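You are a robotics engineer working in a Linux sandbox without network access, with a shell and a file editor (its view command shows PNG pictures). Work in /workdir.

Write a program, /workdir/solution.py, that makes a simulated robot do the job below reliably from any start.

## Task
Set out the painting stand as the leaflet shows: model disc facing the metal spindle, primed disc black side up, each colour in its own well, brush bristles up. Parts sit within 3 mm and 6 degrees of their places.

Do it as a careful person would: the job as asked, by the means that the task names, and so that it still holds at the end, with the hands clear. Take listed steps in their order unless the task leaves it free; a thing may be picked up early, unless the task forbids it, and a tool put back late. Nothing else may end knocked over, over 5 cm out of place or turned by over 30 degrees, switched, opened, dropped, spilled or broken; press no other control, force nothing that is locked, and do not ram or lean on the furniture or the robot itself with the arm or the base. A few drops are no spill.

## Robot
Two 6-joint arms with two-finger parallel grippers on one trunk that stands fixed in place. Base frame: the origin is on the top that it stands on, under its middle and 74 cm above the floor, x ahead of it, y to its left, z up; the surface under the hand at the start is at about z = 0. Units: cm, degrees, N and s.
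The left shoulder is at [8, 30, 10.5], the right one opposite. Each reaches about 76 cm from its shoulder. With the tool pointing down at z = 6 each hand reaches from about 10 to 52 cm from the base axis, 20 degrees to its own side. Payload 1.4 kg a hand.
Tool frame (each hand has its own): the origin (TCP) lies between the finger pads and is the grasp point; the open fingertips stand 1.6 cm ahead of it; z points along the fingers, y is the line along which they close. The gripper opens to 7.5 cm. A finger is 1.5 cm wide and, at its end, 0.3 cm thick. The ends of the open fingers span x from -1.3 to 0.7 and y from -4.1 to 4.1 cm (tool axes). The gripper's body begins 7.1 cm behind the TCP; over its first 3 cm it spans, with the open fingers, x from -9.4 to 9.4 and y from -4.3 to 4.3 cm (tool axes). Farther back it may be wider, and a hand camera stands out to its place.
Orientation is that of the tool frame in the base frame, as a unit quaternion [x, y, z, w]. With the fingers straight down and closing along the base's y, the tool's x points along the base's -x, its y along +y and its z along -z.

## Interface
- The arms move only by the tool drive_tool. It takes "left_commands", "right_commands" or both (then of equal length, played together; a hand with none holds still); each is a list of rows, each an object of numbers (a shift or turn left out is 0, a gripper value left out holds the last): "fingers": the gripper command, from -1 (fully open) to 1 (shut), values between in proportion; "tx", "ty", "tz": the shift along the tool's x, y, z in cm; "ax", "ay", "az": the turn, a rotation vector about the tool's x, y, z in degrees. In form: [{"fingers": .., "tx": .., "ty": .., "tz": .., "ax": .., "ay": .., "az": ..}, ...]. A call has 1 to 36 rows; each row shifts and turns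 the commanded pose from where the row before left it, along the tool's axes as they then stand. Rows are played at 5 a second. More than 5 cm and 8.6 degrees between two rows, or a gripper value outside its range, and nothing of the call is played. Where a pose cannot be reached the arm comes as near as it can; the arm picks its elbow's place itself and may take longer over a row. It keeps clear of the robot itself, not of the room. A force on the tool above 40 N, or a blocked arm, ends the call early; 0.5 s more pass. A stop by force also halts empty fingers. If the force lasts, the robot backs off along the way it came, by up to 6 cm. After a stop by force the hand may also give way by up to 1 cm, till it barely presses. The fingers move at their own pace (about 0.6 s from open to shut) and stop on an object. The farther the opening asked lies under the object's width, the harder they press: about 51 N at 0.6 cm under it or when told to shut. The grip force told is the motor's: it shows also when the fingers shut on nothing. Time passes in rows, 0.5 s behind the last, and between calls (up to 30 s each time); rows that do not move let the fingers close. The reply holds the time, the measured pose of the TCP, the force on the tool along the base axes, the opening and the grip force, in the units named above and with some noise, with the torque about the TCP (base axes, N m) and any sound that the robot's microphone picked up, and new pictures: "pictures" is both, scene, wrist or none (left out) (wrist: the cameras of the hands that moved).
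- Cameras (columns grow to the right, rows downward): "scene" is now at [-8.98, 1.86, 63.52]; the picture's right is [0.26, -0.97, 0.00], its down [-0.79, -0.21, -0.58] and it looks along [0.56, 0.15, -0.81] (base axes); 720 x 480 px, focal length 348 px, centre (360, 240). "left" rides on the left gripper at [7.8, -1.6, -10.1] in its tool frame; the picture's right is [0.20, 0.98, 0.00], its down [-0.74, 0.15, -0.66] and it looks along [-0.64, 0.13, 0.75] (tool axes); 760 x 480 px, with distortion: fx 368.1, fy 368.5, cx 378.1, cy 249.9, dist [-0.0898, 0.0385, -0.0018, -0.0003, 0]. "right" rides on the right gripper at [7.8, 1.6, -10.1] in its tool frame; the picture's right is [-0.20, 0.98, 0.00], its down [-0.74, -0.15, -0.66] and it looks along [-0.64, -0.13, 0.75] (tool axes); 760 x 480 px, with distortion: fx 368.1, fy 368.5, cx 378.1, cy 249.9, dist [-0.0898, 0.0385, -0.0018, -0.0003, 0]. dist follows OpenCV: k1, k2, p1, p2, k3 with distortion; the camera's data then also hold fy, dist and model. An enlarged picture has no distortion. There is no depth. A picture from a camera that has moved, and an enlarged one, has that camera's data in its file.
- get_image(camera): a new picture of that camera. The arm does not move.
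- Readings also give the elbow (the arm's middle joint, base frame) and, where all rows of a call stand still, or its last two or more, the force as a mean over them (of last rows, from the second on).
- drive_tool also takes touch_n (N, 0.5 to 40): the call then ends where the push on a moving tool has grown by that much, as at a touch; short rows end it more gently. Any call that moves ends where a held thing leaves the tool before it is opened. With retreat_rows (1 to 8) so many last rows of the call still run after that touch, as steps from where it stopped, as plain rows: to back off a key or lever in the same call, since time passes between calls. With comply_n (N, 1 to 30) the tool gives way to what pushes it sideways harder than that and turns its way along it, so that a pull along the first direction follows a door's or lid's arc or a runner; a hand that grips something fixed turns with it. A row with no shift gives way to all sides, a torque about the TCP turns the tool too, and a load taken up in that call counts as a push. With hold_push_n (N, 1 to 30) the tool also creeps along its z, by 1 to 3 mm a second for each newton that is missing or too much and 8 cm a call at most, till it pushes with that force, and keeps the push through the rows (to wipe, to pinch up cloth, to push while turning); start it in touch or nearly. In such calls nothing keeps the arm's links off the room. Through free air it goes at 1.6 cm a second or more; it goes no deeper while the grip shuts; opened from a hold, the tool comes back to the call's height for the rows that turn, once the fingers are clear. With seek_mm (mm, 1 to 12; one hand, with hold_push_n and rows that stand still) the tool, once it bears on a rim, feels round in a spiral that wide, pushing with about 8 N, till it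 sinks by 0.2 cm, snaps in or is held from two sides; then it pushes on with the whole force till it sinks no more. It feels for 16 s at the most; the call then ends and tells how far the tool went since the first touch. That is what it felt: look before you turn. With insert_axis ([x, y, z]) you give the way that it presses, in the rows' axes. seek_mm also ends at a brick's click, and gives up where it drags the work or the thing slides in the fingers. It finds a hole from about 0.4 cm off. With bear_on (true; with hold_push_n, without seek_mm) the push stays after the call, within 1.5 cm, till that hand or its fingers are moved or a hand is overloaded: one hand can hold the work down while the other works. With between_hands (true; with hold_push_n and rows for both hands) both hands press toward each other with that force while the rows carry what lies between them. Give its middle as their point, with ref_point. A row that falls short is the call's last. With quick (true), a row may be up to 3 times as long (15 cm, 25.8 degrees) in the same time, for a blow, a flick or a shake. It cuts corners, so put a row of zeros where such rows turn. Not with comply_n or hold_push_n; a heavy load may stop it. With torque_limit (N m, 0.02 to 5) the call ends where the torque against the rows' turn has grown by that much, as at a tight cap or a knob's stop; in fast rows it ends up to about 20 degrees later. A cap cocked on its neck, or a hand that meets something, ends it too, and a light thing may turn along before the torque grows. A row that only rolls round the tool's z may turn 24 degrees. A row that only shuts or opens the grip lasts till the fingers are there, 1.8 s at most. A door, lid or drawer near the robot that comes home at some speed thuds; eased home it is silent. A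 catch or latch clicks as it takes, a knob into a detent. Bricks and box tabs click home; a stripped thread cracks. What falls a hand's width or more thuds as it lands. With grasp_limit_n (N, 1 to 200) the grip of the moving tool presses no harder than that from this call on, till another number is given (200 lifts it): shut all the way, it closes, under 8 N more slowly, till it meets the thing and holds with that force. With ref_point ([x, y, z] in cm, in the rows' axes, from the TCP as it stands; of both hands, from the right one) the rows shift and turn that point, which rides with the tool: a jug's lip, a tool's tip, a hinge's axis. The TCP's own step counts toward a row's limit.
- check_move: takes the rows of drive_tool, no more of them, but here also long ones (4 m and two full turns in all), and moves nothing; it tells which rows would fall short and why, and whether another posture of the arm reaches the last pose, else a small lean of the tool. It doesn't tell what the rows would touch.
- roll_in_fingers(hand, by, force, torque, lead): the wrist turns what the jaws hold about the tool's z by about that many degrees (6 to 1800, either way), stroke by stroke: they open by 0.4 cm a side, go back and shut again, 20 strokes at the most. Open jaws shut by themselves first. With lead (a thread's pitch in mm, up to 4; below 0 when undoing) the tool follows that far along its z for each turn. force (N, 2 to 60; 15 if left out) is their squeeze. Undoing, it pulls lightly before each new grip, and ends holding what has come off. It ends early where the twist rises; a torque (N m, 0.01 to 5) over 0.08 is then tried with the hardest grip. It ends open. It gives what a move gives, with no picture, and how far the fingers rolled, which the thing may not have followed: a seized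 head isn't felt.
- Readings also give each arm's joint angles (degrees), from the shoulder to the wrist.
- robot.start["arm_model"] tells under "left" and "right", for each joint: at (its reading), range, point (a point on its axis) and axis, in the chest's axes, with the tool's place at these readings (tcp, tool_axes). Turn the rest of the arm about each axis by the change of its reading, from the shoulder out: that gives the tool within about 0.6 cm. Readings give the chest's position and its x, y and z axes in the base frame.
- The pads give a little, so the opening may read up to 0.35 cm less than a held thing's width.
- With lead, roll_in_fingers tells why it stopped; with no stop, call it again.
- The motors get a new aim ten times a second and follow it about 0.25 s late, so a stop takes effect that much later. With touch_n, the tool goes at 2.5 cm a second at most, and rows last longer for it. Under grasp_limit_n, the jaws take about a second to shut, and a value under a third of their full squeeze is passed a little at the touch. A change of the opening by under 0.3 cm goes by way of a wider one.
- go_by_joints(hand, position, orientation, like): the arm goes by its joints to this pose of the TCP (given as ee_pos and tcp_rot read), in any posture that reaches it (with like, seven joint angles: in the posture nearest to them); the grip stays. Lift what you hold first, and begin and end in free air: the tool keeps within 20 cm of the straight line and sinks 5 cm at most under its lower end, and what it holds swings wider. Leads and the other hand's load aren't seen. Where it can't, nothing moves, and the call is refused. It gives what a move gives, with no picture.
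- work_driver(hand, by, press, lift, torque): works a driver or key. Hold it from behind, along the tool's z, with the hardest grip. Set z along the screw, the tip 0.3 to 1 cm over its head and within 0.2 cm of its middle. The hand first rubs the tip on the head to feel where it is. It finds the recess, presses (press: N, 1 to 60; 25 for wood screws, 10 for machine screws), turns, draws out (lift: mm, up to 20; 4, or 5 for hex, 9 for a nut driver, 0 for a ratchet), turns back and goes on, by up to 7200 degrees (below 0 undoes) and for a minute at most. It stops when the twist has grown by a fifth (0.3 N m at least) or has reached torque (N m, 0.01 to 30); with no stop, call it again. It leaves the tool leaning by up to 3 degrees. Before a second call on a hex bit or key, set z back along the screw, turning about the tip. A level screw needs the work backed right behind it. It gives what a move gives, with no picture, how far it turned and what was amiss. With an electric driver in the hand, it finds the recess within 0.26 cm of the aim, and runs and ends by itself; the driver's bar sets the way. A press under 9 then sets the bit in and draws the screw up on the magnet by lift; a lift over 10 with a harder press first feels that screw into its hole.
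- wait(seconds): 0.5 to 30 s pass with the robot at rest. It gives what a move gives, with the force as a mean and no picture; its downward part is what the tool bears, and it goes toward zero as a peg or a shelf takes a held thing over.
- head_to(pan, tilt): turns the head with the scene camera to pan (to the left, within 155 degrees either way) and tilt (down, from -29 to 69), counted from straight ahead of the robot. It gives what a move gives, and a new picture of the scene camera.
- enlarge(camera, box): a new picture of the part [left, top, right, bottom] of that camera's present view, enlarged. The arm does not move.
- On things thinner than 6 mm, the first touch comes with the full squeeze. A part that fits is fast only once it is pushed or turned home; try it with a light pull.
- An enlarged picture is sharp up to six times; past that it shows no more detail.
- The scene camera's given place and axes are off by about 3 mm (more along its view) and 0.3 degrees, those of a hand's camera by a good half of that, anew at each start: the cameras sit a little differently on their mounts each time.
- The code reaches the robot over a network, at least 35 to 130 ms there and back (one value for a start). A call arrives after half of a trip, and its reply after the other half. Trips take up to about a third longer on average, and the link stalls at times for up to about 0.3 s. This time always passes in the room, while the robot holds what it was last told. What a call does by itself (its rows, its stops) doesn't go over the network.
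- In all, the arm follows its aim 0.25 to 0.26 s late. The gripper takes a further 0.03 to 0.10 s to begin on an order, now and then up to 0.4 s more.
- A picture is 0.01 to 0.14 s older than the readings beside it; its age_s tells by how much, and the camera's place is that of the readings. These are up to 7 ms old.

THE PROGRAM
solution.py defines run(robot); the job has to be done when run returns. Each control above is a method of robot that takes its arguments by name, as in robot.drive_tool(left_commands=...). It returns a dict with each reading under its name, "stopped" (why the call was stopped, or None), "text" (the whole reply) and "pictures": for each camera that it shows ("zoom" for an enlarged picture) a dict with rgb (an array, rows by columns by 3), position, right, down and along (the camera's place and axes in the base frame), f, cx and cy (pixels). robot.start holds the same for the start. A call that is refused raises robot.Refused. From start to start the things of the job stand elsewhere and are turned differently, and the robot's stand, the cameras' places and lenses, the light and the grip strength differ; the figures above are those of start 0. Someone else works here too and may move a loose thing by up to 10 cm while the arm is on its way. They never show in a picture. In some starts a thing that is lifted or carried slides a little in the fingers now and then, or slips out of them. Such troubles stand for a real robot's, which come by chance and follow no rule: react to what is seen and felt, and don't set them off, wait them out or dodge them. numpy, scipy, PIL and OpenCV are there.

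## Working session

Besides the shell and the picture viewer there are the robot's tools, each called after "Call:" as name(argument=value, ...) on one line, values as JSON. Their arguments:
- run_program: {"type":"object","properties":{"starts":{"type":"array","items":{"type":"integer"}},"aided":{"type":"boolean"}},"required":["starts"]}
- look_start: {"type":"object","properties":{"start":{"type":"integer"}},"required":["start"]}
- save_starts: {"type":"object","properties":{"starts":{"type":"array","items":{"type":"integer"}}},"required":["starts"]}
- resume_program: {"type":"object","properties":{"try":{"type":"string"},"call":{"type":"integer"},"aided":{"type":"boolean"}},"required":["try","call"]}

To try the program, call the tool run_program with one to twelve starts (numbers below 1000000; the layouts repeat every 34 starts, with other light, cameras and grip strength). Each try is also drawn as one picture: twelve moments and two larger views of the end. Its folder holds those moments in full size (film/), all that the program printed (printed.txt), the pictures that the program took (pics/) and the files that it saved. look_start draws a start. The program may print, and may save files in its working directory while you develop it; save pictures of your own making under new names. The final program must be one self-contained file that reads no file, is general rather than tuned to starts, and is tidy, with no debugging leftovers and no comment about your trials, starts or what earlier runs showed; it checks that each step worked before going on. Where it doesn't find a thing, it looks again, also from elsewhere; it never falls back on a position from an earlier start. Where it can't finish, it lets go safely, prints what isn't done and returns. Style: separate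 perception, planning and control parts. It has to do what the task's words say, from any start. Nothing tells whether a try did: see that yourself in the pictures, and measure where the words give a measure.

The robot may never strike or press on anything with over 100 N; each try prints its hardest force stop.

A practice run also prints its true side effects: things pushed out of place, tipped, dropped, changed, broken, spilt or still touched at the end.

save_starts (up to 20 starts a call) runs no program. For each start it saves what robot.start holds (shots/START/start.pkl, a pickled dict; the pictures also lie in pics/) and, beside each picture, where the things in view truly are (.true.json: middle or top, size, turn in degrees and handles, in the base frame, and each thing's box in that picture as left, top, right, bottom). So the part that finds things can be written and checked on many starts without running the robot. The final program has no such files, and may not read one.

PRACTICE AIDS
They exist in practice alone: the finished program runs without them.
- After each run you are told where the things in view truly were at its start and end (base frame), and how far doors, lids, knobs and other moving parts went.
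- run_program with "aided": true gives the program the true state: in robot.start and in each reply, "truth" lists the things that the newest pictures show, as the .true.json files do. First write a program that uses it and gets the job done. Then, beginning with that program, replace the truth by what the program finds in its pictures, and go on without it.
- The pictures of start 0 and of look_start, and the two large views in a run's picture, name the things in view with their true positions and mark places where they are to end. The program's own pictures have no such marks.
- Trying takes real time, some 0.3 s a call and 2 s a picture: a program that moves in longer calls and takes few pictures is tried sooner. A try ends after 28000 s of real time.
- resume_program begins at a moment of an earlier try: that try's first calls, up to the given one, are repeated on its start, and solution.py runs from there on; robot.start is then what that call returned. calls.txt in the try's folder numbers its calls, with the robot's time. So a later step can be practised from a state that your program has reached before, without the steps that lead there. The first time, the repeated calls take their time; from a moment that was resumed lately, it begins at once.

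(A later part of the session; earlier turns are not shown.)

```bash
cd /workdir && cat src/e_survey.py src/g_control.py tail.py
```

```text
# ======================================================================================
# Perception: finding the things from the head
# ======================================================================================

# Hue, its tolerance, and the ranges of saturation and brightness, the table counting as grey 0.7.
TINTS = {'stand': (22, 14, (0.25, 0.7), (0.1, 0.58)), 'board': (35, 12, (0.23, 0.58), (0.55, 2)),
         'blue': (206, 18, (0.45, 1), (0.2, 2)), 'green': (142, 25, (0.33, 1), (0.15, 2)),
         'violet': (270, 25, (0.33, 1), (0.15, 2)), 'red': (354, 14, (0.48, 1), (0.3, 2)),
         'yellow': (47, 12, (0.58, 1), (0.45, 2)), 'holder': (34, 12, (0.23, 0.6), (0.3, 2))}
TINTS.update(leaflet=TINTS['stand'], brush=TINTS['blue'])
STRAY = 42  # What lies farther than this to the side of the large things belongs to another job.
CELL = 0.8
TABLE_GRID = np.stack(np.meshgrid(np.arange(-12, 73, CELL), np.arange(-82, 75, CELL), [0.0], indexing='ij'), -1)[:, :, 0]
ON_TABLE = spread((1.5, 1.5, 0.03), (0.05, 0.05, 6))
# The play that a part has in its seat.
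PLAY = {**dict.fromkeys(PARTS, spread((0.08, 0.08, 0.04), 0.7)),
        MODEL_DISC: spread_at(spread((0.3, 0.03, 0.06), (3, 0.5, 0)), shift(y=DISC_RADIUS)),
        'brush': spread_at(spread(0.05, (3, 3, 0.5)), shift(z=BRUSH_HALF - 1))}
JAR_ATTITUDES = np.concatenate([turn(Z, np.arange(count) * 2 * np.pi / count) @ turn(X, tilt * DEG)
                                for tilt, count in ((0, 2), (18, 5), (90, 10))])
END_OVER_END = turn(X, np.pi)


def tinted(hsv, name):
    hue, tolerance, saturation, brightness = TINTS[name]
    h, s, v = np.moveaxis(hsv, -1, 0)
    return ((np.abs((h - hue + 180) % 360 - 180) < tolerance)
            & (s >= saturation[0]) & (s <= saturation[1]) & (v > brightness[0]) & (v < brightness[1]))


def white_spots(hsv):
    """How far the cells of a map stand out as pale spots, rather than as strips or areas."""
    pale = hsv[..., 2] * (1 - hsv[..., 1])
    strips = [cv2.line(np.zeros((13, 13), np.uint8), (6 - x, 6 - y), (6 + x, 6 + y), 1)
              for x, y in np.rint(ring(6, 0, 1.55)[0][:12, :2]).astype(int).tolist()]
    around = np.max([cv2.morphologyEx(pale, cv2.MORPH_OPEN, strip) for strip in strips], 0)
    return (hsv[..., 1] < 0.2) * np.clip((pale - np.maximum(around, 0.55)) / 0.15, 0, 1)


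def believable(sighting, name):
    return sighting.quality > (0.68 if name in PARTS else 0.55) and sighting.shown > 0.3


class Surveyor:
    """Keeps the world up to date with the head's camera, whose view of the stand defines the world's axes."""

    def __init__(self, robot, world, arms):
        self.robot, self.world, self.arms = robot, world, arms
        self.correction, self.cov = SAME, spread((0.2, 0.2, 0.4), 0.25)
        self.overview, self.last_seen = None, {}

    def view(self, picture):
        cover = [arm.body() for arm in self.arms]
        return View(picture, camera_pose(picture) @ self.correction, self.cov, cover)

    def take_overview(self):
        view = self.overview = self.view(self.robot.get_image(camera='scene')['pictures']['scene'])
        bare = TABLE_GRID[(np.abs(TABLE_GRID[..., X] - 6) < 7) & (np.abs(TABLE_GRID[..., Y]) < 19)]
        view.balance_on(bare[view.sees(bare, ROBOT_FIXED)])

    def close_up(self, name, pose):
        """An enlarged view of a thing that is about there."""
        view = self.overview
        pixels = view.project(carry(pose, SHAPES[name].edges((inv(pose) @ view.pose)[:3, 3])[0]))
        half = np.array([3, 2]) * int(np.clip(np.max((np.ptp(pixels, axis=0) + 24) / (6, 4)), 20, view.size[1] // 4))
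        middle = np.clip((pixels.min(0) + pixels.max(0)) / 2, half, view.size - half).astype(int)
        reply = self.robot.enlarge(camera='scene', box=np.r_[middle - half, middle + half].tolist())
        return self.view(reply['pictures']['zoom'])

    def survey(self, names=tuple(SHAPES), afresh=()):
        """Finds what is new or has moved. Gives the names of the things that are nowhere to be seen."""
        self.take_overview()
        held = [arm.part for arm in self.arms]
        stale = [name for name in names if name not in held and (name in afresh or not self.looks_unmoved(name))]
        before = {name: self.world.poses.pop(name, None) for name in stale}
        # A second round finds what the things found in the first one partly hide.
        for name in stale + stale:
            if name not in self.world.poses:
                self.find(name, before[name])
        return [name for name in stale if name not in self.world.poses]

    def looks_unmoved(self, name):
        if name not in self.world.poses or self.world.poses[name] is not self.last_seen[name][0].pose:
            return False
        pose, then, now = self.world.poses[name], self.last_seen[name][1], self.overview
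        points, ways, shown = now.visible_edges(SHAPES[name], inv(now.pose) @ pose, self.world.solids([name]) + then.cover)
        if shown < 0.2:
            return True
        colours = []
        for view in (then, now):
            pixels, slants = view.outline(inv(view.pose) @ pose, points, ways)
            colours.append(sample(view.colours, pixels + slants[:, ::-1] * [[[1.5, -1.5]], [[-1.5, 1.5]]]))
        return np.mean(norm(colours[0] - colours[1]) > 0.12) < 0.12

    def find(self, name, before):
        shape, solids = SHAPES[name], self.world.solids([name])
        for seeds, cov in self.guesses(name, before):
            view = self.close_up(name, seeds[0])
            sighting = locate(view, shape, seeds, cov, solids)
            if len(seeds) > 1 and name in WELLS and sighting.quality > 0.45:
                sighting = self.lid_end(view, shape, sighting, solids)
            if believable(sighting, name) and self.has_its_colours(name, view, sighting.pose, solids):
                if name == 'stand' and not self.last_seen:
                    self.correction, self.cov = inv(view.pose) @ sighting.camera, spread(0.02, 0.02)
                    self.overview.pose, self.overview.cov = sighting.camera, self.cov
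                self.world.poses[name], self.last_seen[name] = sighting.pose, (sighting, self.overview)
                return

    def guesses(self, name, before):
        """Sets of poses near which the thing may be, each with their covariance."""
        poses, shape = self.world.poses, SHAPES[name]
        if name not in PARTS:
            yield from self.rough_guesses(name)
            return
        if before is not None:
            if 'stand' in poses and apart(before, self.world.goal(name))[0] < 1:
                yield [self.world.goal(name)], PLAY[name]
            yield [before], spread(0.3, 3)
        if name in WELLS:
            for pixel, spot in self.peaks(name, 3.6, 1.3, 8):
                floor = self.world.floor_at(spot)
                middle = self.overview.on_level(pixel, floor + 2.8) - 0.55 * UP
                yield shift(*middle) @ JAR_ATTITUDES, spread(0.5, (9, 9, 0))
        if shape is DISC and 'holder' in poses:
            for y in HOLDER_SLOTS:
                foot = poses['holder'] @ shift(0, y, 1)
                if (inv(foot) @ self.overview.pose)[Y, 3] > 0:
                    foot = foot @ turn(Z, np.pi)
                upright = shift(z=DISC_RADIUS) @ turn(X, 90 * DEG)
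                yield [foot @ upright], spread_at(spread(0.15, (3, 0, 1)), upright)
        if shape is BRUSH and 'board' in poses:
            yield [poses['board'] @ shift(*BLOCK, 1.1 + BRUSH_HALF)], PLAY[name] + spread(0.08, 0)

    def rough_guesses(self, name):
        """Where the overview shows one of the large things."""
        if name == 'leaflet':
            spots = self.peaks(name, TOP_VIEW_PANEL[Z, 3], 3, 5)
            attitudes = turn(Z, np.arange(-126, -50, 12) * DEG) @ shift(*-TOP_VIEW_PANEL[:2, 3])
        else:
            spots = self.peaks(name, 0.5, 0.7 * SHAPES[name].solids[0].half[X], 3)
            attitudes = turn(Z, np.arange(0, 360, 12) * DEG)
        sightings = [locate(self.overview, SHAPES[name], shift(*spot[:2]) @ attitudes, ON_TABLE * 2,
                            self.world.solids([name])) for _, spot in spots]
        quarters = turn(Z, np.arange(1 if name == 'leaflet' else 4) * np.pi / 2)
        for sighting in sorted(sightings, key=lambda found: -found.quality * min(1, 2 * found.shown))[:2]:
            yield sighting.pose @ quarters, spread((0.5, 0.5, 0.05), (0.1, 0.1, 2))

    def peaks(self, name, z, radius, count):
        """The free places where the overview shows most of a thing's colour: pixels, and points at height z."""
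        view, grid = self.overview, TABLE_GRID + z * UP
        hsv = sample(view.hsv, view.project(grid))
        mask = white_spots(hsv) if name == 'white' else tinted(hsv, name) * 1.0
        points, beneath = grid[mask > 0], FLOORS if name in PARTS else ()
        unexplained = view.sees(view.on_level(view.project(points), 0.1), self.world.solids([name, *beneath]))
        mask[mask > 0] *= view.sees(points, self.world.solids([name])) * np.maximum(unexplained, 0.3 * (name in PARTS))
        score = cv2.GaussianBlur(mask, (0, 0), radius / CELL, borderType=cv2.BORDER_CONSTANT)
        score *= np.clip(1.8 - norm(grid - (25, 0, 0)) / 70, 0.3, 1)
        if name in PARTS and 'board' in self.world.poses:
            sides = [self.world.poses[floor][Y, 3] for floor in FLOORS if floor in self.world.poses]
            score *= (grid[..., Y] > min(sides) - STRAY) & (grid[..., Y] < max(sides) + STRAY)
        spots = []
        while len(spots) < count and score.max() > 0.06:
            spot = grid[np.unravel_index(score.argmax(), score.shape)]
            spots.append((view.project(spot[None])[0], spot))
            score[norm(grid - spot) < 3 * radius] = 0
        return spots

    def lid_end(self, view, shape, sighting, solids):
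        """A jar's outline is nearly the same both ways round: this takes the way that fits better."""
        both = [locate(view, shape, [sighting.pose @ way], spread(0.2, (3, 3, 0)), solids) for way in (SAME, END_OVER_END)]
        best = max(both, key=lambda found: found.quality + 0.08 * found.pose[Z, Z])
        upright = shift(*best.pose[:2, 3], self.world.floor_at(best.pose[:3, 3]) + JAR_HALF)
        standing = locate(view, shape, [upright], spread((0.4, 0.4, 0.1), 0.1), solids)
        return standing if standing.quality > best.quality - 0.06 else best

    def has_its_colours(self, name, view, pose, solids):
        shape = SHAPES[name]
        eye = (inv(pose) @ view.pose)[:3, 3]
        if name in WELLS:
            lid = carry(pose, ring(1.2, 1.8, 0.3)[0])
            hsv = sample(self.overview.hsv, self.overview.project(lid))[view.sees(lid, solids)]
            return np.sum(hsv[:, 1] < 0.2 if name == 'white' else tinted(hsv, name)) > 0.4 * len(hsv)
        if shape is DISC and unit(eye)[Z] > 0.1:
            face = carry(pose, np.vstack([ring(radius, 0, 0.3)[0] for radius in (2, 3, 4, 5)]))
            lab = sample(view.lab, view.project(face))[view.sees(face, solids)]
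            return len(lab) > 20 and (np.mean(norm(lab - np.median(lab, 0)) > 20) > 0.12) == (name == MODEL_DISC)
        return True
# ======================================================================================
# Control
# ======================================================================================

ROW_KEYS = ('tx', 'ty', 'tz', 'ax', 'ay', 'az')
ROWS_PER_CALL = 36
MOST_TRIM = 0.6 * DEG


class Setback(Exception):
    """A step did not work out. The job looks again and goes on from what it finds."""


class Arm:
    """One arm: its readings, what it holds, and its moves. Tool poses are true ones, in the world's axes."""

    def __init__(self, robot, hand):
        self.robot, self.hand = robot, hand
        self.joints = self.width = self.part = self.hold = None
        self.read(robot.start)
        self.command = tool_pose(hand, self.joints)
        self.calibration = Calibration(hand, inv(self.command) @ camera_pose(robot.start['pictures'][hand]))
        # Near the present posture, the trim makes up for where the joints come to rest, and the drift
        # for what the calibration misses.
        self.trim, self.drift = np.zeros(6), SAME

    def read(self, reply):
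        pose = shift(*reply[f'{self.hand}_ee_pos'])
        pose[:3, :3] = Rotation.from_quat(reply[f'{self.hand}_tcp_rot']).as_matrix()
        self.joints, self.width = joints_for(self.hand, pose), reply[f'{self.hand}_width']

    @property
    def tool(self):
        return self.drift @ self.calibration.links(self.joints)[3]

    @property
    def part_pose(self):
        return self.tool @ inv(self.hold)

    def body(self, berth=0.0):
        return Balls.join([arm_body(self.calibration.links(self.joints), berth),
                           hand_body(self.hand, self.width).at(self.tool)])

    def load(self):
        """The solids of the part in the fingers."""
        return [solid.at(self.part_pose) for solid in SHAPES[self.part].solids] if self.part else []

    def joints_for(self, tool):
        return self.calibration.joints_for(inv(self.drift) @ tool)

    def send(self, rows, command):
        try:
            reply = self.robot.drive_tool(**{f'{self.hand}_commands': rows})
        except self.robot.Refused as refusal:
            raise Setback(f'a move was refused: {refusal}') from refusal
        self.read(reply)
        self.command = command
        if reply['stopped'] or 'out of reach' in reply['text']:
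            self.hold_still(reply)
        if self.part and self.width < HANDLING[self.part].width - 0.5:
            lost, self.part = self.part, None
            raise Setback(f'the {lost} slipped out of the fingers')
        distance, angle = apart(command, tool_pose(self.hand, self.joints))
        if reply['stopped'] or distance > 2.5 or angle > 7 * DEG:
            self.hold_still(reply)
            raise Setback(reply['stopped'] or f'the {self.hand} arm fell short')

    def hold_still(self, reply):
        """Commands the measured pose, so that it is known where the next rows start."""
        self.command, self.trim = tool_pose(self.hand, self.joints), np.zeros(6)
        with suppress(self.robot.Refused):
            self.read(self.robot.go_by_joints(
                hand=self.hand, position=self.command[:3, 3].tolist(), like=reply[f'{self.hand}_joint angles'],
                orientation=Rotation.from_matrix(self.command[:3, :3]).as_quat().tolist()))

    def play(self, postures):
        """Goes through the postures, one in each row, leading the joints by their friction and their sag."""
        lead = JOINT_TRAIL * np.tanh(np.diff([self.joints, *postures], axis=0) / (0.04 * DEG)) + self.trim
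        lead -= sag(self.hand, postures, HANDLING[self.part].weight if self.part else 0)
        poses = tool_pose(self.hand, np.clip(postures + lead, JOINT_LOW - 1.4 * DEG, JOINT_HIGH + 1.4 * DEG))
        for chunk in np.array_split(poses, np.ceil(len(poses) / ROWS_PER_CALL)):
            steps = between(np.array([self.command, *chunk[:-1]]), chunk) / np.repeat([1, DEG], 3)
            self.send([dict(zip(ROW_KEYS, step)) for step in steps.tolist()], chunk[-1])

    def follow(self, path):
        """Goes through the postures of a path, starting and ending gently."""
        self.trim, self.drift = np.zeros(6), SAME
        fine = np.vstack([np.linspace(a, b, 300) for a, b in zip([self.joints, *path], path)])
        poses = tool_pose(self.hand, fine)
        distances, angles = apart(poses[:-1], poses[1:])
        swings = np.abs(np.diff(fine, axis=0)).max(1)
        progress = np.r_[0, np.cumsum(np.max([distances / 3.5, angles / (7 * DEG), swings / (8 * DEG)], 0))]
        paces = np.r_[0.3, 0.6, np.ones(int(progress[-1])), 0.5, 0.2, 0]
        marks = np.cumsum(paces) / paces.sum() * progress[-1]
        self.play(np.transpose([np.interp(marks, progress, joint) for joint in fine.T]))

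    def glide(self, tool, pace=1.0):
        """Moves the tool along a straight line, by at most the pace in each row."""
        step = between(self.tool, tool)
        count = int(max(norm(step[:3]), norm(step[3:]) / (3 * DEG)) / pace) + 1
        self.play(self.joints_for(self.tool @ twist(np.linspace(step / count, step, count))))

    def settle(self, tool, tolerance, pace=1.0, point=SAME):
        """Glides there, and trims until a point that rides on the tool is within the tolerance."""
        for _ in range(4):
            self.glide(tool, pace)
            miss = apart(self.tool @ point, tool @ point)[0]
            if miss < tolerance:
                return
            self.trim = np.clip(self.trim + (self.joints_for(tool) - self.joints) / 2, -MOST_TRIM, MOST_TRIM)
        if miss > 0.5:
            raise Setback(f'the {self.hand} hand does not get to its aim')

    def fingers_to(self, opening):
        self.send([{'fingers': 1 - 2 * opening / FULL_OPENING}] * 2, self.command)

    def release(self, opening):
        """Takes the strain off the joints, so that the hand doesn't spring, and opens the fingers."""
        self.part, self.trim = None, np.zeros(6)
        self.glide(self.tool)
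        self.fingers_to(opening)
import time as _t, pickle as _pk, traceback as _tb
np.set_printoptions(precision=2,suppress=True,linewidth=200)
STEPS_PER_PART=14
_S=dict(n=0,t=0,depth=0,k=0,truth={},now={},t0=_t.time(),im={}); _F=open('log.txt','w')
_N={'painting stand':'stand','model flower disc':MODEL_DISC,'primed black disc':PRIMED_DISC,'blue flat brush':'brush',**{c+' paint jar':c for c in WELLS}}
def _log(*a): print(f"{_S['n']:3d} {_S['t']:4.0f}"+' '*_S['depth'],' '.join(' '.join(map(str,a)).split()).replace('[ ','[').replace(' ]',']'),file=_F,flush=True)
class _Robot:
    def __init__(s,r): s.r=r; s.start=r.start; s.Refused=r.Refused
    def __getattr__(s,m):
        def f(**k):
            try: r=getattr(s.r,m)(**k)
            except s.Refused as e: _log('REPLY refused',m,e); raise
            _S['n']+=1; _S['t']=r.get('t',_S['t']); _S['last']=r
            x=[l for l in r.get('text','').split('\n') if not l.startswith(('left_','right_','chest','head','truth','t:','left joints','right joints'))]
            if x and m in('drive_tool','go_by_joints'): _log('REPLY',m,x)
            for t in r.get('truth') or []:
                n=_N.get(t['name'],t['name']); o=_S['truth'].get(n); c=_S['now'][n]=np.r_[t['centre'],t['tilt']/20]
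                _S.setdefault('yaw',{})[n]=t['yaw']; held=any(a.part==n for a in _S['job'].arms.values())
                if o is not None and norm(o-c)>.15 and not held: _log('truth',n,t['centre'],t['yaw'],t['tilt'])
                if o is None or norm(o-c)>.15: _S['truth'][n]=c
            return r
        return f
def _err(a):
    w=_S['job'].world.poses
    if a.part in _S['now'] and 'stand' in w: return ['TRUE-est',_S['now'][a.part][:3]-a.part_pose[:3,3]-(_S['now']['stand'][:3]-w['stand'][:3,3])*[1,1,0],'tilt %.0f/%.0f'%(_S['now'][a.part][3]*20,np.arccos(a.part_pose[2,2])/DEG)]
    return []
def _wrap(cls,name,before=None,after=None):
    o=getattr(cls,name)
    def f(*a,**k):
        if before: _log(name,*before(*a,**k))
        _S['depth']+=1
        try: r=o(*a,**k)
        except Setback as e:
            if not hasattr(e,'told'): e.told=1; _log('SETBACK',e)
            raise
        finally: _S['depth']-=1
        if after: _log(name,'->',*after(r,*a,**k))
        return r
    setattr(cls,name,f)
def _tw(a,b): return between(a,b)/np.repeat([1,DEG],3)
def _stop(r,*a,**k): return [f'{r.cost:.1f}',r.hand,'' if r.pose is None else r.pose[:3,3],'handover'*(r.partner is not None)]
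def _snap(s):
    _pk.dump(('snap',_S['n'],dict(poses=s.world.poses,room=vars(s.world.room),avoid=s.avoid,arms={h:{**{k:v for k,v in vars(a).items() if k not in('robot','calibration')},'cal':vars(a.calibration)} for h,a in s.arms.items()})),_L); return ''
_wrap(Job,'prepare',lambda s:[_S.update(job=s) or ''])
_wrap(Job,'pick_up',lambda s,n:[n,f"======== real {_t.time()-_S['t0']:.0f}",_snap(s)]); _wrap(Job,'calibrate',None,lambda r,s,a:[a.hand,(a.calibration.values/a.calibration.SIZES).round(1)])
_wrap(Job,'straighten',lambda s,n:[n,'========',_snap(s)]); _wrap(Job,'carry_on',lambda s,a:[_snap(s)]); _wrap(Job,'lay_aside',lambda s,a:[])
_wrap(Job,'grip',lambda s,a,*b:[a.hand],lambda r,s,a,*b:['width',a.width]); _wrap(Job,'put_down',lambda s,a,b:_stop(b)); _wrap(Job,'hand_over',lambda s,a,b:_stop(b))
_wrap(Job,'measure_hold',lambda s,a,*b:[_S.update(h=a.hold) or '',a.width],lambda r,s,a,*b:['slid',_tw(SAME,inv(a.hold)@_S['h']),'drift',(a.tool-inv(a.drift)@a.tool)[:3,3]]+_err(a))
_wrap(Router,'first_stop',None,_stop); _wrap(Surveyor,'survey',None,lambda r,s,*a:['missing',r])
_wrap(Surveyor,'find',None,lambda r,s,n,*a:[n]+([s.world.poses[n][:3,3],s.world.poses[n][:3,2]]+(['off',(inv(s.world.goal(n))@s.world.poses[n])[:3,3]] if n in PARTS and 'stand' in s.world.poses and apart(s.world.goal(n),s.world.poses[n])[0]<3 else []) if n in s.world.poses else [None]))
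_wrap(Arm,'follow',None,lambda r,a,p:[a.hand,len(p),np.degrees(a.joints).round().astype(int),'lag',(tool_pose(a.hand,a.joints)-tool_pose(a.hand,p[-1]))[:3,3],a.width])
_wrap(Arm,'glide',None,lambda r,a,t,*b:[t[:3,3],'err',(a.tool-t)[:3,3],f'{apart(a.tool,t)[1]/DEG:.1f}',a.width]+_err(a)); _wrap(Arm,'release',lambda a,o:[])
_oloc=locate
def locate(view,shape,seeds,cov,solids=()):
    r=_oloc(view,shape,seeds,cov,solids); n=[k for k,v in SHAPES.items() if v is shape][0]; _S['k']+=1
    _log(f"loc{_S['k']} {dict(blue='jar').get(n,n).split()[-1]} {'hand' if view.distortion is not None else 'head'} q {r.quality:.2f} sh {r.shown:.2f} obj %.2f %.1f cam %.2f %.1f"%tuple(np.r_[apart(seeds[0],r.pose),apart(view.pose,r.camera)]/[1,DEG,1,DEG]))
    key=hash(view.rgb[::7,::7].tobytes())
    if key not in _S['im']: _S['im'][key]=1; _pk.dump(('im',key,cv2.imencode('.jpg',view.rgb[:,:,::-1],[1,93,cv2.IMWRITE_JPEG_SAMPLING_FACTOR,cv2.IMWRITE_JPEG_SAMPLING_FACTOR_444])[1]),_L)
    _pk.dump(('loc',_S['k'],dict(im=key,pic=dict(f=view.focal[0],fy=view.focal[1],cx=view.centre[0]+.5,cy=view.centre[1]+.5,dist=view.distortion),pose=view.pose,cov=view.cov,cover=[vars(b) for b in view.cover],seeds=np.array(seeds),prior=cov,solids=[vars(b) for b in solids],shape=n,result=tuple(r))),_L); _L.flush()
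    return r
_L=open('locs.pkl','wb'); _orun=run
def run(robot):
    try: _orun(_Robot(robot))
    except Exception: _log('CRASH',_tb.format_exc()); raise
    if 'stand' in _S['now']:
        T=inv(shift(*_S['now']['stand'][:2])@turn(Z,_S['yaw']['stand']*DEG))
        _log('FINAL',*[f"{n[:3]} {norm(carry(T,_S['now'][n][None,:3])[0]-PARTS[n][1][:3,3]):.2f}/{_S['now'][n][3]*20:.0f}" for n in PARTS if n in _S['now']],'spin',_S['yaw'].get('brush',0)-_S['yaw']['stand'])
    _log('END real',round(_t.time()-_S['t0']),'cpu',round(_t.process_time()))
```

```bash
cd /workdir && cat src/f_planning.py; cat locs.py t5.py a13.py
```

```text
# ======================================================================================
# Planning
# ======================================================================================
# A hold is the tool's pose in a part's axes. A stop is a hand with a hold on the part at a pose;
# where the other hand takes the part over there, it names that hand's hold as its partner.

Stop = namedtuple('Stop', 'cost hand pose hold partner', defaults=[None] * 4)
NO_WAY = Stop(np.inf)
OTHER_HAND = {'left': 'right', 'right': 'left'}
SPINS = turn(Z, np.arange(24) * 15 * DEG)
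JOINT_LEVERS = np.array([40, 40, 35, 22, 18, 10])
TRAVEL_MARGIN = 1.3
BERTH = 1.0  # The robot itself stops an arm about this far from its other links.
PARKED = np.array([0, -35, 105, 20, 0, 0]) * DEG
SET_DOWN_COST, HAND_OVER_COST, ASKEW_COST = 3.0, 5.0, 30.0


def axial_holds(tilts, heights, short=0.0):
    return [(shift(z=height) @ turn(Y, np.pi - tilt * DEG) @ shift(z=-short), min(abs(tilt), 60) ** 2 / 1600)
            for tilt in tilts for height in heights]


def rim_holds(radius):
    return [(shift(radius) @ turn(Z, slant * DEG) @ turn(Y, -np.pi / 2) @ turn(Z, side * np.pi / 2), slant ** 2 / 2000)
            for slant in range(-45, 46, 15) for side in (1, -1)]


def spun(*free_steps):
    """Ways to sit that differ by a spin, of which only some match the leaflet."""
    return [(spin, ASKEW_COST * (step not in free_steps)) for step, spin in enumerate(SPINS)]


# Holds and ways to sit, each with a cost; the width between the fingers and their opening round
# it; how deep the part sits in its place, how high it is lifted, how far the open hand backs off;
# how far its middle is above its foot, and its weight in N.
Handling = namedtuple('Handling', 'holds sittings width opening depth lift back_off foot weight')
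ANY_SPIN = spun(*range(len(SPINS)))
JAR_HANDLING = Handling(
    axial_holds(range(-30, 51, 10), [1.25]) + axial_holds((-105, -90, -75, -60, 55, 65, 75, 90, 105), (-1.1, 0.9), 0.4),
    ANY_SPIN, 2 * JAR_RADIUS, 5.7, STAND_TOP - WELL_FLOOR, 5.5, 5.5, JAR_HALF, 0.75)
HANDLING = {
    MODEL_DISC: Handling(rim_holds(4.3), spun(0), 0.12, 3.2, 1.7, 3.2, 3.8, DISC_RADIUS, 0.15),
    PRIMED_DISC: Handling(
        rim_holds(4.85),
        ANY_SPIN + [(shift(z=0.2) @ way @ turn(X, 4 * DEG) @ spin, 1.0) for way in SPINS[::3] for spin in SPINS],
        0.12, 3.2, 1.25, 3.2, 3.6, 0.0, 0.15),
    'brush': Handling([(hold, 0.0) for hold, _ in axial_holds([*range(-120, -29, 15), *range(30, 121, 15)], (-3, 0, 2.5))],
                      spun(0, 12), 0.85, 3.6, 2.2, 3.6, 4.5, BRUSH_HALF, 0.08),
    **dict.fromkeys(WELLS, JAR_HANDLING)}


def cheapest(stops):
    return min(stops, key=lambda stop: stop.cost, default=NO_WAY)


def strain(joints):
    """A cost for postures near the joints' limits; beyond them it is infinite."""
    room = joint_room(joints)
    return np.where(room.min(-1) > 0, np.exp(-np.abs(room) / (12 * DEG)).sum(-1), np.inf)


def random_postures(count):
    return np.random.default_rng(0).uniform(JOINT_LOW, JOINT_HIGH, (count, 6))


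class Space:
    """What one arm, with its fingers so far open and with a load, has to keep clear of."""

    def __init__(self, arm, room, obstacles, opening, load=None):
        self.model, self.room, self.obstacles = arm.calibration, room, obstacles
        self.hand = Balls.join([hand_body(arm.hand, opening)] + ([load] if load else []))

    def body(self, joints):
        frames = self.model.links(joints)
        return Balls.join([arm_body(frames), self.hand.at(frames[3])])

    def gaps(self, joints):
        """For a stack of postures: each sphere's distance from the nearest thing, and the least it needs."""
        body = self.body(joints)
        shoulder, upper, hand = 3, len(UPPER_BODY.radii) + 5, len(self.hand.radii)
        centres, radii = body.centres[:, shoulder:], body.radii[shoulder:]
        gaps = np.min([-self.room.distance(centres)] + [thing.distance(centres) for thing in self.obstacles], 0)
        own = Balls(body.centres[:, :upper], body.radii[:upper] + BERTH / 2).distance(centres[:, -hand:])
        gaps[:, -hand:] = np.minimum(gaps[:, -hand:], own)
        return gaps - radii - 100 * ~steerable(joints)[:, None], 0.15 + 0.25 * np.minimum(radii, 2)

    def slack(self, joints):
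        gaps, needs = self.gaps(joints)
        return (gaps - needs).min(-1)

    def tightness(self, joints):
        """A cost for coming close to things; too close, it is infinite."""
        gaps, needs = self.gaps(joints)
        ratio = (gaps / needs).min(-1)
        return np.where(ratio > 1, 3 / np.maximum(ratio, 1), np.inf)

    def path(self, start, goal, margin=TRAVEL_MARGIN):
        """Postures that lead to the goal, from a lazily checked roadmap, or None. The margin tapers at the ends."""
        ends, rng = np.array([start, goal]), np.random.default_rng(0)
        at_ends = np.minimum(self.slack(ends), margin / 2) - 0.15

        def clear(joints):
            from_ends = norm((joints[:, None] - ends) * JOINT_LEVERS)
            return self.slack(joints) > np.minimum(margin, (at_ends + 0.15 * from_ends).min(1))

        for count in (0, 120, 400):
            share = np.clip(rng.uniform(-0.2, 1.2, (count, 1)), 0, 1)
            nodes = start + share * (goal - start) + rng.normal(size=(count, 6)) * rng.uniform(2, 18, (count, 1)) / JOINT_LEVERS
            nodes = np.vstack([ends, np.clip(nodes, JOINT_LOW, JOINT_HIGH)])
            nodes = nodes[clear(nodes)]
            lengths, checked = norm((nodes[:, None] - nodes) * JOINT_LEVERS) + 2, set()
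            for _ in range(4 * count + 2):
                onward = dijkstra(lengths, indices=1, return_predecessors=True)[1]
                route = [0]
                while route[-1] > 1 or len(route) == 1:
                    route.append(onward[route[-1]])
                if route[-1] < 0:
                    break
                a, b = next((leg for leg in zip(route, route[1:]) if leg not in checked), (None, None))
                if a is None:
                    return nodes[route]
                checked.add((a, b))
                if not clear(np.linspace(nodes[a], nodes[b], int(lengths[a, b] / 1.2) + 2)).all():
                    lengths[a, b] = lengths[b, a] = 0
        return None


def lookouts(space, stand, margin):
    """Postures from which the hand's camera has a good view of the stand."""
    joints = random_postures(150000)
    joints = joints[joint_room(joints).min(1) > 4 * DEG]
    cameras = space.model.links(joints)[3] @ space.model.mount
    sight = (inv(cameras) @ stand)[:, :3, 3]
    good = (unit(sight) @ unit(np.array([0, -0.3, 1])) > 0.92) & (cameras[:, Z, 3] > 0.55 * norm(sight))
    joints, far = joints[good], norm(sight[good])
    free = space.slack(joints) > margin
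    return joints[free][np.argsort(far[free])[:80]]


def lowest_posture(space, hold):
    """The posture that brings a held part lowest over a free spot of the table."""
    joints = random_postures(150000)
    middles = (space.model.links(joints)[3] @ inv(hold))[:, :3, 3]
    over = np.flatnonzero((np.abs(middles - (28, 0, 8)) < (16, 26, 8)).all(1))
    return joints[over[np.argmin(middles[over, Z] + 100 * (space.slack(joints[over]) < 0))]]


def most_telling(calibration, postures):
    slopes = calibration.camera_slopes(postures)[1]
    return np.linalg.slogdet(slopes @ calibration.cov @ np.swapaxes(slopes, 1, 2) + 2 * calibration.PLAY)[1].argmax()


class Router:
    """Finds how one part gets to its place: directly, by way of the table, or from hand to hand."""

    def __init__(self, world, arms, name, avoid):
        """Tool poses like those to avoid cost more."""
        self.avoid = avoid
        self.world, self.name, self.shape, self.handling = world, name, SHAPES[name], HANDLING[name]
        upper_arms = {hand: arm_body(arm.calibration.links(PARKED)[:1], BERTH) for hand, arm in arms.items()}
        self.spaces = {hand: Space(arm, world.room, world.solids([name]) + [upper_arms[OTHER_HAND[hand]]],
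                                   self.handling.opening) for hand, arm in arms.items()}
        self.holds = [(hold, cost) for hold, cost in self.handling.holds
                      if all(palm_body(hand).at(hold).gap(self.shape.balls) > 0.3 for hand in SIDES)]
        self.known_finishes = {}

    def costs(self, hand, poses, holds):
        """What it costs to take or to put the part, for stacks of its poses or of holds."""
        space, tools, back = self.spaces[hand], poses @ holds, self.handling.back_off
        stages = [tools, tools @ shift(z=-back / 2), tools @ shift(z=-back), shift(z=self.handling.lift) @ tools]
        postures = space.model.joints_for(np.array(stages))
        costs, tightness = strain(postures).max(0), np.zeros(len(tools))
        for joints in postures:
            left = np.isfinite(costs + tightness)
            if left.any():
                tightness[left] = np.maximum(tightness[left], space.tightness(joints[left]))
        looking_up = 1 + (tools @ space.model.mount)[:, Z, Z]
        return costs + tightness + 0.7 * looking_up + sum(2 * close(tool, tools, 2, 30) for tool in self.avoid)

    def takes(self, pose, any_spin):
        """The ways to take the part, the cheapest first; where its spin doesn't matter, one for each hold."""
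        holds = np.array([SPINS @ hold for hold, _ in self.holds])
        stops = []
        for hand in SIDES:
            table = self.costs(hand, pose, holds.reshape(-1, 4, 4)).reshape(len(holds), -1)
            for row, costs, (_, extra) in zip(holds, table, self.holds):
                stops += [Stop(costs[i] + extra, hand, pose, row[i])
                          for i in np.argsort(costs)[:1 if any_spin else None] if np.isfinite(costs[i])]
        return sorted(stops, key=lambda stop: stop.cost)

    def put(self, hand, hold, options):
        if not options:
            return NO_WAY
        poses, extras = (np.array(column) for column in zip(*options))
        costs = self.costs(hand, poses, hold) + extras
        return Stop(costs.min(), hand, poses[costs.argmin()], hold)

    def finish(self, hand, hold):
        key = hand, *np.round(hold[Z] if self.spins_freely else hold.ravel(), 3)
        if key not in self.known_finishes or self.shape is DISC:
            goal = self.world.goal(self.name)
            self.known_finishes[key] = self.put(hand, hold, [(goal @ way, cost) for way, cost in self.handling.sittings])
        return self.known_finishes[key]

    @cached_property
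    def spins_freely(self):
        return all(cost < ASKEW_COST for _, cost in self.handling.sittings)

    @cached_property
    def resting_places(self):
        """Free places where a jar can be stood, each with the cost of going on from there."""
        spots = TABLE_GRID[::3, ::3].reshape(-1, 3)
        spots = spots[(np.abs(spots[:, X] - 28) < 20) & (self.world.room.distance(spots + 30 * UP) < -20)]
        spots[:, Z] = [self.world.floor_at(spot) for spot in spots]
        room = np.min([solid.distance(spots + 4.5 * UP) for solid in self.world.solids([self.name])], 0)
        order = np.argsort(norm(spots - (24, 0, 0)) - 4 * np.minimum(room, 7))
        places = []
        for spot in spots[order][room[order] > 4.4]:
            level = all(self.world.floor_at(point) == spot[Z] <= BOARD_TOP for point in spot + ring(3, 0, 2)[0])
            if len(places) < 14 and level and all(norm(spot - pose[:3, 3]) > 6 for pose, _ in places):
                onward = [stop.cost + self.finish(stop.hand, stop.hold).cost for stop in self.takes(shift(*spot + JAR_HALF * UP), True)]
                places.append((shift(*spot + JAR_HALF * UP), SET_DOWN_COST + min(onward, default=np.inf)))
        return [(pose @ spin, cost) for pose, cost in places if np.isfinite(cost) for spin in SPINS]

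    def one_handed(self, hand, hold, limit=np.inf):
        direct = self.finish(hand, hold)
        if self.name not in WELLS or min(direct.cost, limit) < SET_DOWN_COST + 4:
            return direct
        return cheapest([direct, self.put(hand, hold, self.resting_places)])

    @cached_property
    def meetings(self):
        """For each hand: postures between the arms, and the holds with which it could go on."""
        joints, result = random_postures(60000), {}
        for hand, space in self.spaces.items():
            tools = space.model.links(joints)[3]
            near = np.flatnonzero((np.abs(tools[:, :3, 3] - (30, 0, 24)) < (18, 16, 10)).all(1))
            near = near[space.slack(joints[near]) > 2]
            onward = []
            for hold, extra in self.holds:
                costs = [self.one_handed(hand, spin @ hold).cost for spin in SPINS[:1 if self.spins_freely else None]]
                onward += [(spin @ hold, extra + cost) for spin, cost in zip(SPINS, np.resize(costs, len(SPINS)))]
            result[hand] = joints[near], tools[near], *(np.array(column) for column in zip(*onward))
        return result

    def hand_over(self, hand, hold):
        giver, taker = self.spaces[hand], self.spaces[OTHER_HAND[hand]]
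        (joints, tools), (holds, onward) = self.meetings[hand][:2], self.meetings[OTHER_HAND[hand]][2:]
        holds, onward = holds[np.isfinite(onward)], onward[np.isfinite(onward)]
        gaps = np.min([taker.hand.at(holds @ shift(z=-a)).gap(giver.hand.at(hold @ shift(z=-b)))
                       for a, b in ((0, 0), (3, 0), (0, 3))], 0)
        onward = np.where(gaps > 0.45, onward + 2 / np.maximum(gaps, 0.45), np.inf)
        best = np.argsort(onward)[:min(60, np.isfinite(onward).sum())]
        poses, backed = tools @ inv(hold), shift(z=-self.handling.back_off)
        giving, taking = giver.model.joints_for(tools @ backed), taker.model.joints_for(poses[:, None] @ holds[best])
        costs = (np.maximum(strain(joints), strain(giving)) + 0.04 * poses[:, Z, 3])[:, None] + strain(taking) + onward[best]
        for i, j in zip(*np.unravel_index(np.argsort(costs, None)[:min(400, np.isfinite(costs).sum())], costs.shape)):
            mine = np.array([joints[i], joints[i], giving[i]])
            theirs = np.array([taker.model.joints_for(poses[i] @ holds[best[j]] @ backed), taking[i, j], taking[i, j]])
            part = self.shape.balls.at(poses[i])
            if (np.isfinite(strain(theirs)).all() and min(giver.slack(mine).min(), taker.slack(theirs).min()) > 1.5
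                    and min(part.gap(solid) for solid in giver.obstacles) > 3
                    and arm_body(giver.model.links(mine)).gap(taker.body(theirs)).min() > 2.5
                    and arm_body(taker.model.links(theirs)).gap(giver.body(mine)).min() > 2.5):
                return Stop(HAND_OVER_COST + costs[i, j], hand, poses[i], hold, holds[best[j]])
        return NO_WAY

    def next_stop(self, hand, hold, limit=np.inf):
        """Where a hand that holds the part takes it. Ways that cannot beat the limit are not looked for."""
        alone = self.one_handed(hand, hold, limit)
        if min(alone.cost, limit) < HAND_OVER_COST + 5:
            return alone
        return cheapest([alone, self.hand_over(hand, hold)])

    def first_stop(self):
        """How the part is best picked up."""
        stops = self.takes(self.world.poses[self.name], self.spins_freely)
        best = cheapest(stop._replace(cost=stop.cost + self.finish(stop.hand, stop.hold).cost) for stop in stops)
        for rank, stop in enumerate(stops[:60]):
            if rank < 8 or best.cost > ASKEW_COST:
                onward = self.next_stop(stop.hand, stop.hold, best.cost - stop.cost)
                best = cheapest([best, stop._replace(cost=stop.cost + onward.cost)])
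        return best
"""locs.py RUNDIR k k k -> v/m.png with the overlays of these locate calls; load(), case(), snap() for replays"""
from dev import *
def load(d):
    f=open(sorted(glob.glob(f'/workdir/runs/*{d if "start" in str(d) else "start"+str(d)}/locs.pkl'))[-1],'rb'); L={}
    try:
        while True: e=pickle.load(f); L[e[:2]]=e[2]
    except Exception: return L
def case(L,k):
    e=L['loc',k]; v=View(dict(e['pic'],rgb=cv2.imdecode(L['im',e['im']],1)[:,:,::-1].copy()),e['pose'],e['cov'],[Balls(**b) for b in e['cover']])
    return (v,SHAPES[e['shape']],e['seeds'],e['prior'],[Solid(**b) for b in e['solids']]),Sighting(*e['result'])
def snap(L,n):
    e=L['snap',n]; W=World(); W.poses=e['poses']; W.room=Solid(**e['room']); arms={}
    for h,d in e['arms'].items():
        a=arms[h]=Arm.__new__(Arm); a.__dict__.update(d); a.calibration=Calibration.__new__(Calibration); a.calibration.__dict__.update(d['cal'])
    return W,arms,e['avoid']
if __name__=='__main__':
    ims=[]; L=load(sys.argv[1])
    for k in sys.argv[2:]:
        if k[0]=='s': L=load(k[1:]); continue
        a,r=case(L,int(k)); ims.append(cv2.putText(show(a[0],a[1],r,a[4]),f'{k} {r.quality:.2f}',(5,25),0,.9,(255,0,0),2))
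    mont(ims,'/workdir/v/m.png',min(len(ims),2 if len(ims)<5 else 3),.8 if len(ims)<5 else .65)
from dev import *
import types
def mount(h):
    d=pickle.load(open('shots/0/start.pkl','rb')); P=shift(*d[h+'_ee_pos']); P[:3,:3]=Rotation.from_quat(d[h+'_tcp_rot']).as_matrix(); return inv(P)@camera_pose(d['pictures'][h])
arms={h:types.SimpleNamespace(hand=h,calibration=Calibration(h,mount(h))) for h in SIDES}
def layout(st):
    T={}
    for c in ('left','right','scene'): T.update(truths(json.load(open(f'shots/{st}/pics/000_{c}.true.json'))['things']))
    if 'leaflet' not in T: T['leaflet']=shift(59.5,-18.8 if st==32 else -8.,0.)@turn(Z,-82*DEG)@shift(y=-9.55)
    for n,y in((MODEL_DISC,3.75),(PRIMED_DISC,-3.25)): T[n]=T['holder']@shift(0,y,7.)@turn(X,87*DEG)
    for c in WELLS:
        if .3<T[c][2,2]<.99:
            l=(inv(T['board'])@T[c])[:2,3]; k=abs(l).argmax(); o=T['board'][:3,k]*np.sign(l[k]); T[c]=along(T[c][:3,3],UP+.31*o)
    W=World(); W.poses=T; W.fence_in(); return W
if __name__=='__main__':
  for st in map(int,sys.argv[1:]):
    W=layout(st); out=[]; t0=time.time()
    for n in PARTS:
        R=Router(W,arms,n,[]); a=R.first_stop(); s=f'{n[:2]} {a.cost:.0f}'
        if np.isfinite(a.cost):
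            b=R.next_stop(a.hand,a.hold); s+=a.hand[0].upper()+('h' if b.partner is not None else 't' if apart(b.pose,W.goal(n))[0]>1 else '')
        out.append(s); W.poses[n]=W.goal(n)
    print(st,' '.join(out),f'{time.time()-t0:.0f}s',flush=True)
from locs import *
for st,name in ((0,'green'),(4,'green'),(2,'white')):
    L=load(st); ns=[k[1] for k in L if k[0]=='snap']
    for n in ns:
        W,arms,av=snap(L,n); a=next((a for a in arms.values() if a.part==name),None)
        if a:
            s=Router(W,arms,name,av).next_stop(a.hand,a.hold); q=a.calibration.joints_for(s.pose@s.hold)
            b=Space(a,W.room,[],5.7).body(q[None])
            print(st,n,np.degrees(q).round(),{k:(min(b.gap(x.at(W.poses[k]))[0] for x in SHAPES[k].solids).round(2)) for k in (MODEL_DISC,PRIMED_DISC,'stand')}); break
```

```bash
cd /workdir && sed -i "s/lambda r,s,\*a:\['missing',r\]/lambda r,s,*a,**k:['missing',r]/" tail.py && grep -n "missing" tail.py | cut -c1-200; ls runs | tail -12; for s in 37; do grep -n "SETBACK\|====\|truth\|REPLY" runs/012_start$s/log.txt | cut -c1-260 | head -60; done
```

```text
49:_wrap(Router,'first_stop',None,_stop); _wrap(Surveyor,'survey',None,lambda r,s,*a,**k:['missing',r])
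010_start2
010_start23
010_start4
011_start4
012_start37
012_start40
012_start47
012_start50
012_start54
012_start55
012_start58
012_start66
97: 51  130 pick_up model disc ======== real 149
180:112  190 pick_up primed disc ======== real 234
192:121  206    truth stand [27.8, -2.7, 4.9] 177.0 0
193:121  206    truth model disc [35.8, -11.1, 6.9] 177.0 84
197:124  212    truth model disc [36.2, -10.5, 6.9] 177.0 92
214:131  212   SETBACK the stand is not where it was
217:132  222    truth model disc [35.7, -10.3, 6.9] 177.0 95
218:133  222    SETBACK the right arm fell short
221:135  225    SETBACK the right arm fell short
224:137  228    SETBACK the right arm fell short
227:139  230    SETBACK the right arm fell short
230:141  232    SETBACK the right arm fell short
233:143  235    SETBACK the right arm fell short
236:145  237    SETBACK the right arm fell short
239:147  240    SETBACK the right arm fell short
242:149  242    SETBACK the right arm fell short
245:151  245    SETBACK the right arm fell short
248:152  246    truth stand [27.9, -2.9, 4.9] 177.0 0
249:153  247    SETBACK the right arm fell short
252:155  249    SETBACK the right arm fell short
254:156  259   truth stand [28.3, 0.4, 4.9] -174.0 0
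255:156  259   truth model disc [37.4, -6.5, 6.9] -174.0 86
259:159  266   truth primed disc [19.5, -21.0, 3.2] -177.0 149
260:160  271  truth primed disc [22.1, -20.0, 0.1] 153.0 180
278:170  271 pick_up white ======== real 354
286:177  285   truth white [45.0, -38.6, 2.7] 6.0 18
291:179  291    truth model disc [37.2, -6.0, 6.9] -174.0 92
332:200  307 pick_up blue ======== real 397
343:208  325    truth model disc [37.2, -5.8, 6.9] -174.0 94
385:230  342 pick_up green ======== real 441
392:236  353   truth green [42.2, -45.2, 3.2] 53.0 0
397:238  361    truth stand [27.9, 1.9, 4.9] -172.0 0
398:238  361    truth model disc [37.0, -3.9, 6.9] -172.0 94
399:238  361    truth white [23.0, -5.2, 3.7] 43.0 0
400:238  361    truth blue [16.5, -6.0, 3.7] 106.0 0
436:256  366   SETBACK the stand is not where it was
479:278  393 pick_up white ======== real 522
517:299  422    truth model disc [37.1, -3.7, 6.9] -172.0 96
518:300  424    truth model disc [37.1, -3.9, 6.9] -172.0 94
536:311  428 pick_up blue ======== real 567
589:342  466 pick_up violet ======== real 618
642:374  510 pick_up red ======== real 671
681:396  556    truth model disc [37.1, -4.6, 6.9] -173.0 86
730:419  571 pick_up yellow ======== real 758
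785:452  615 pick_up brush ======== real 808
797:461  634    truth model disc [37.1, -3.9, 6.9] -172.0 94
```

```bash
cd /workdir && sed -n 180,262p runs/012_start37/log.txt | cut -c1-220; sed -n 120,136p runs/012_start37/calls.txt | cut -c1-400; ls runs/012_start37 runs/012_start37/film
```

```text
112  190 pick_up primed disc ======== real 234
112  190  first_stop -> 3.9 right [28.11 21.91 7.1]
112  190  grip right
114  196   follow -> right 1 [62 25 80 32 -13 -14] lag [0.08 -0.04 0.14] 3.22
115  196   loc99 disc hand q 1.00 sh 0.74 obj 0.10 0.3 cam 0.03 0.1
116  197   glide -> [27.58 16.73 12.38] err [0.07 0.05 0.25] 0.4 3.22
117  198   glide -> [27.76 18.57 10.55] err [-0.11 -0.1 0.02] 0.3 3.22
118  199   glide -> [27.76 18.57 10.55] err [0.07 -0.06 -0.08] 0.4 3.22
119  200  grip -> width 0.04
120  202  glide -> [27.9 18.58 13.72] err [0.1 0.06 -0.2] 0.3 0.04 TRUE-est [-0.12 0.11 -0.11] tilt 87/87
120  202 carry_on
120  202  put_down 2.9 right [35.47 1.12 8.73]
121  206    truth stand [27.8, -2.7, 4.9] 177.0 0
121  206    truth model disc [35.8, -11.1, 6.9] 177.0 84
121  206   follow -> right 2 [19 23 129 -54 -70 77] lag [0.09 0.68 1.7] 0.04
122  206   loc100 stand hand q 0.27 sh 0.20 obj 0.00 0.0 cam 0.27 0.5
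123  206   loc101 stand head q 0.23 sh 0.88 obj 0.00 0.0 cam 0.01 0.0
124  212    truth model disc [36.2, -10.5, 6.9] 177.0 92
124  212   follow -> right 1 [0 -35 105 20 0 0] lag [-0.09 0.16 0.14] 0.04
125  212     loc102 stand head q 0.92 sh 1.00 obj 0.88 176.6 cam 0.00 0.0
126  212     loc103 stand head q 0.92 sh 1.00 obj 0.02 0.0 cam 0.00 0.0
126  212    find -> stand [28.09 -2.96 -0.01] [-0. 0. 1.]
126  212     loc104 holder head q 0.98 sh 1.00 obj 0.81 98.4 cam 0.00 0.0
126  212     loc105 holder head q 0.54 sh 1.00 obj 7.37 171.2 cam 0.00 0.0
126  212     loc106 holder head q 0.50 sh 0.76 obj 2.44 93.5 cam 0.00 0.0
127  212     loc107 holder head q 0.98 sh 1.00 obj 0.08 0.1 cam 0.01 0.0
127  212    find -> holder [31.44 21.51 -0.05] [-0. -0. 1.]
128  212     loc108 disc head q 0.16 sh 0.71 obj 0.54 3.4 cam 0.01 0.0
129  212     loc109 disc head q 0.13 sh 0.72 obj 0.99 9.0 cam 0.00 0.0
129  212    find -> model disc None
130  212     loc110 disc head q 0.16 sh 0.72 obj 0.48 3.1 cam 0.01 0.0
131  212     loc111 disc head q 0.12 sh 0.72 obj 0.96 8.6 cam 0.00 0.0
131  212    find -> model disc None
131  212   survey -> missing ['model disc']
131  212   SETBACK the stand is not where it was
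131  212 carry_on
131  212  put_down 2.9 right [36.03 -0.62 8.74]
132  222    truth model disc [35.7, -10.3, 6.9] 177.0 95
133  222    SETBACK the right arm fell short
133  222 carry_on
133  222  put_down 2.9 right [36.03 -0.62 8.74]
135  225    SETBACK the right arm fell short
135  225 carry_on
135  225  put_down 2.9 right [36.03 -0.62 8.74]
137  228    SETBACK the right arm fell short
137  228 carry_on
137  228  put_down 2.9 right [36.03 -0.62 8.74]
139  230    SETBACK the right arm fell short
139  230 carry_on
139  230  put_down 2.9 right [36.03 -0.62 8.74]
141  232    SETBACK the right arm fell short
141  232 carry_on
141  232  put_down 2.9 right [36.03 -0.62 8.74]
143  235    SETBACK the right arm fell short
143  235 carry_on
143  235  put_down 2.9 right [36.03 -0.62 8.74]
145  237    SETBACK the right arm fell short
145  237 carry_on
145  237  put_down 2.9 right [36.03 -0.62 8.74]
147  240    SETBACK the right arm fell short
147  240 carry_on
147  240  put_down 2.9 right [36.03 -0.62 8.74]
149  242    SETBACK the right arm fell short
149  242 carry_on
149  242  put_down 2.9 right [36.03 -0.62 8.74]
151  245    SETBACK the right arm fell short
151  245 carry_on
151  245  put_down 2.9 right [36.03 -0.62 8.74]
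152  246    truth stand [27.9, -2.9, 4.9] 177.0 0
153  247    SETBACK the right arm fell short
153  247 carry_on
153  247  put_down 2.9 right [36.03 -0.62 8.74]
155  249    SETBACK the right arm fell short
155  249 lay_aside
156  259   truth stand [28.3, 0.4, 4.9] -174.0 0
156  259   truth model disc [37.4, -6.5, 6.9] -174.0 86
157  264  follow -> right 3 [84 13 125 86 50 72] lag [-0.07 -0.03 -0.03] 0.04
157  264  release
158  264   glide -> [16.59 -18.8 6.67] err [-0.03 -0.02 -0.05] 0.3 0.04
159  266   truth primed disc [19.5, -21.0, 3.2] -177.0 149
160  271  truth primed disc [22.1, -20.0, 0.1] 153.0 180
160  271 follow -> right 1 [0 -35 105 20 0 0] lag [0.02 0.09 -0.15] 3.24
161  271   loc112 stand head q 0.93 sh 1.00 obj 1.28 174.3 cam 0.00 0.0
120 202.0 s drive_tool
121 206.5 s drive_tool
122 206.6 s get_image
123 207.1 s enlarge
124 212.4 s drive_tool
125 212.4 s get_image
126 213.2 s enlarge
127 215.1 s enlarge
128 215.4 s enlarge
129 215.7 s enlarge
130 216.1 s enlarge
131 216.4 s enlarge
132 221.7 s drive_tool
133 222.5 s go_by_joints
134 224.3 s drive_tool
135 225.1 s go_by_joints
136 226.7 s drive_tool
runs/012_start37:
calls.txt
film
film.png
locs.pkl
log.txt
pics
printed.txt
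solution.py

runs/012_start37/film:
00_0s.png
01_44s.png
02_97s.png
03_147s.png
04_180s.png
05_224s.png
06_325s.png
07_393s.png
08_466s.png
09_540s.png
10_615s.png
11_658s.png
```

View /workdir/runs/012_start37/film/05_224s.png

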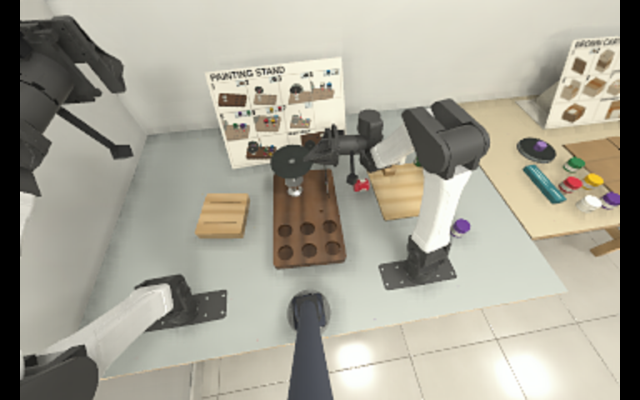

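```bash
cd /workdir && python3 locs.py 37 100 101 108 109
```

```text
(no output)
```

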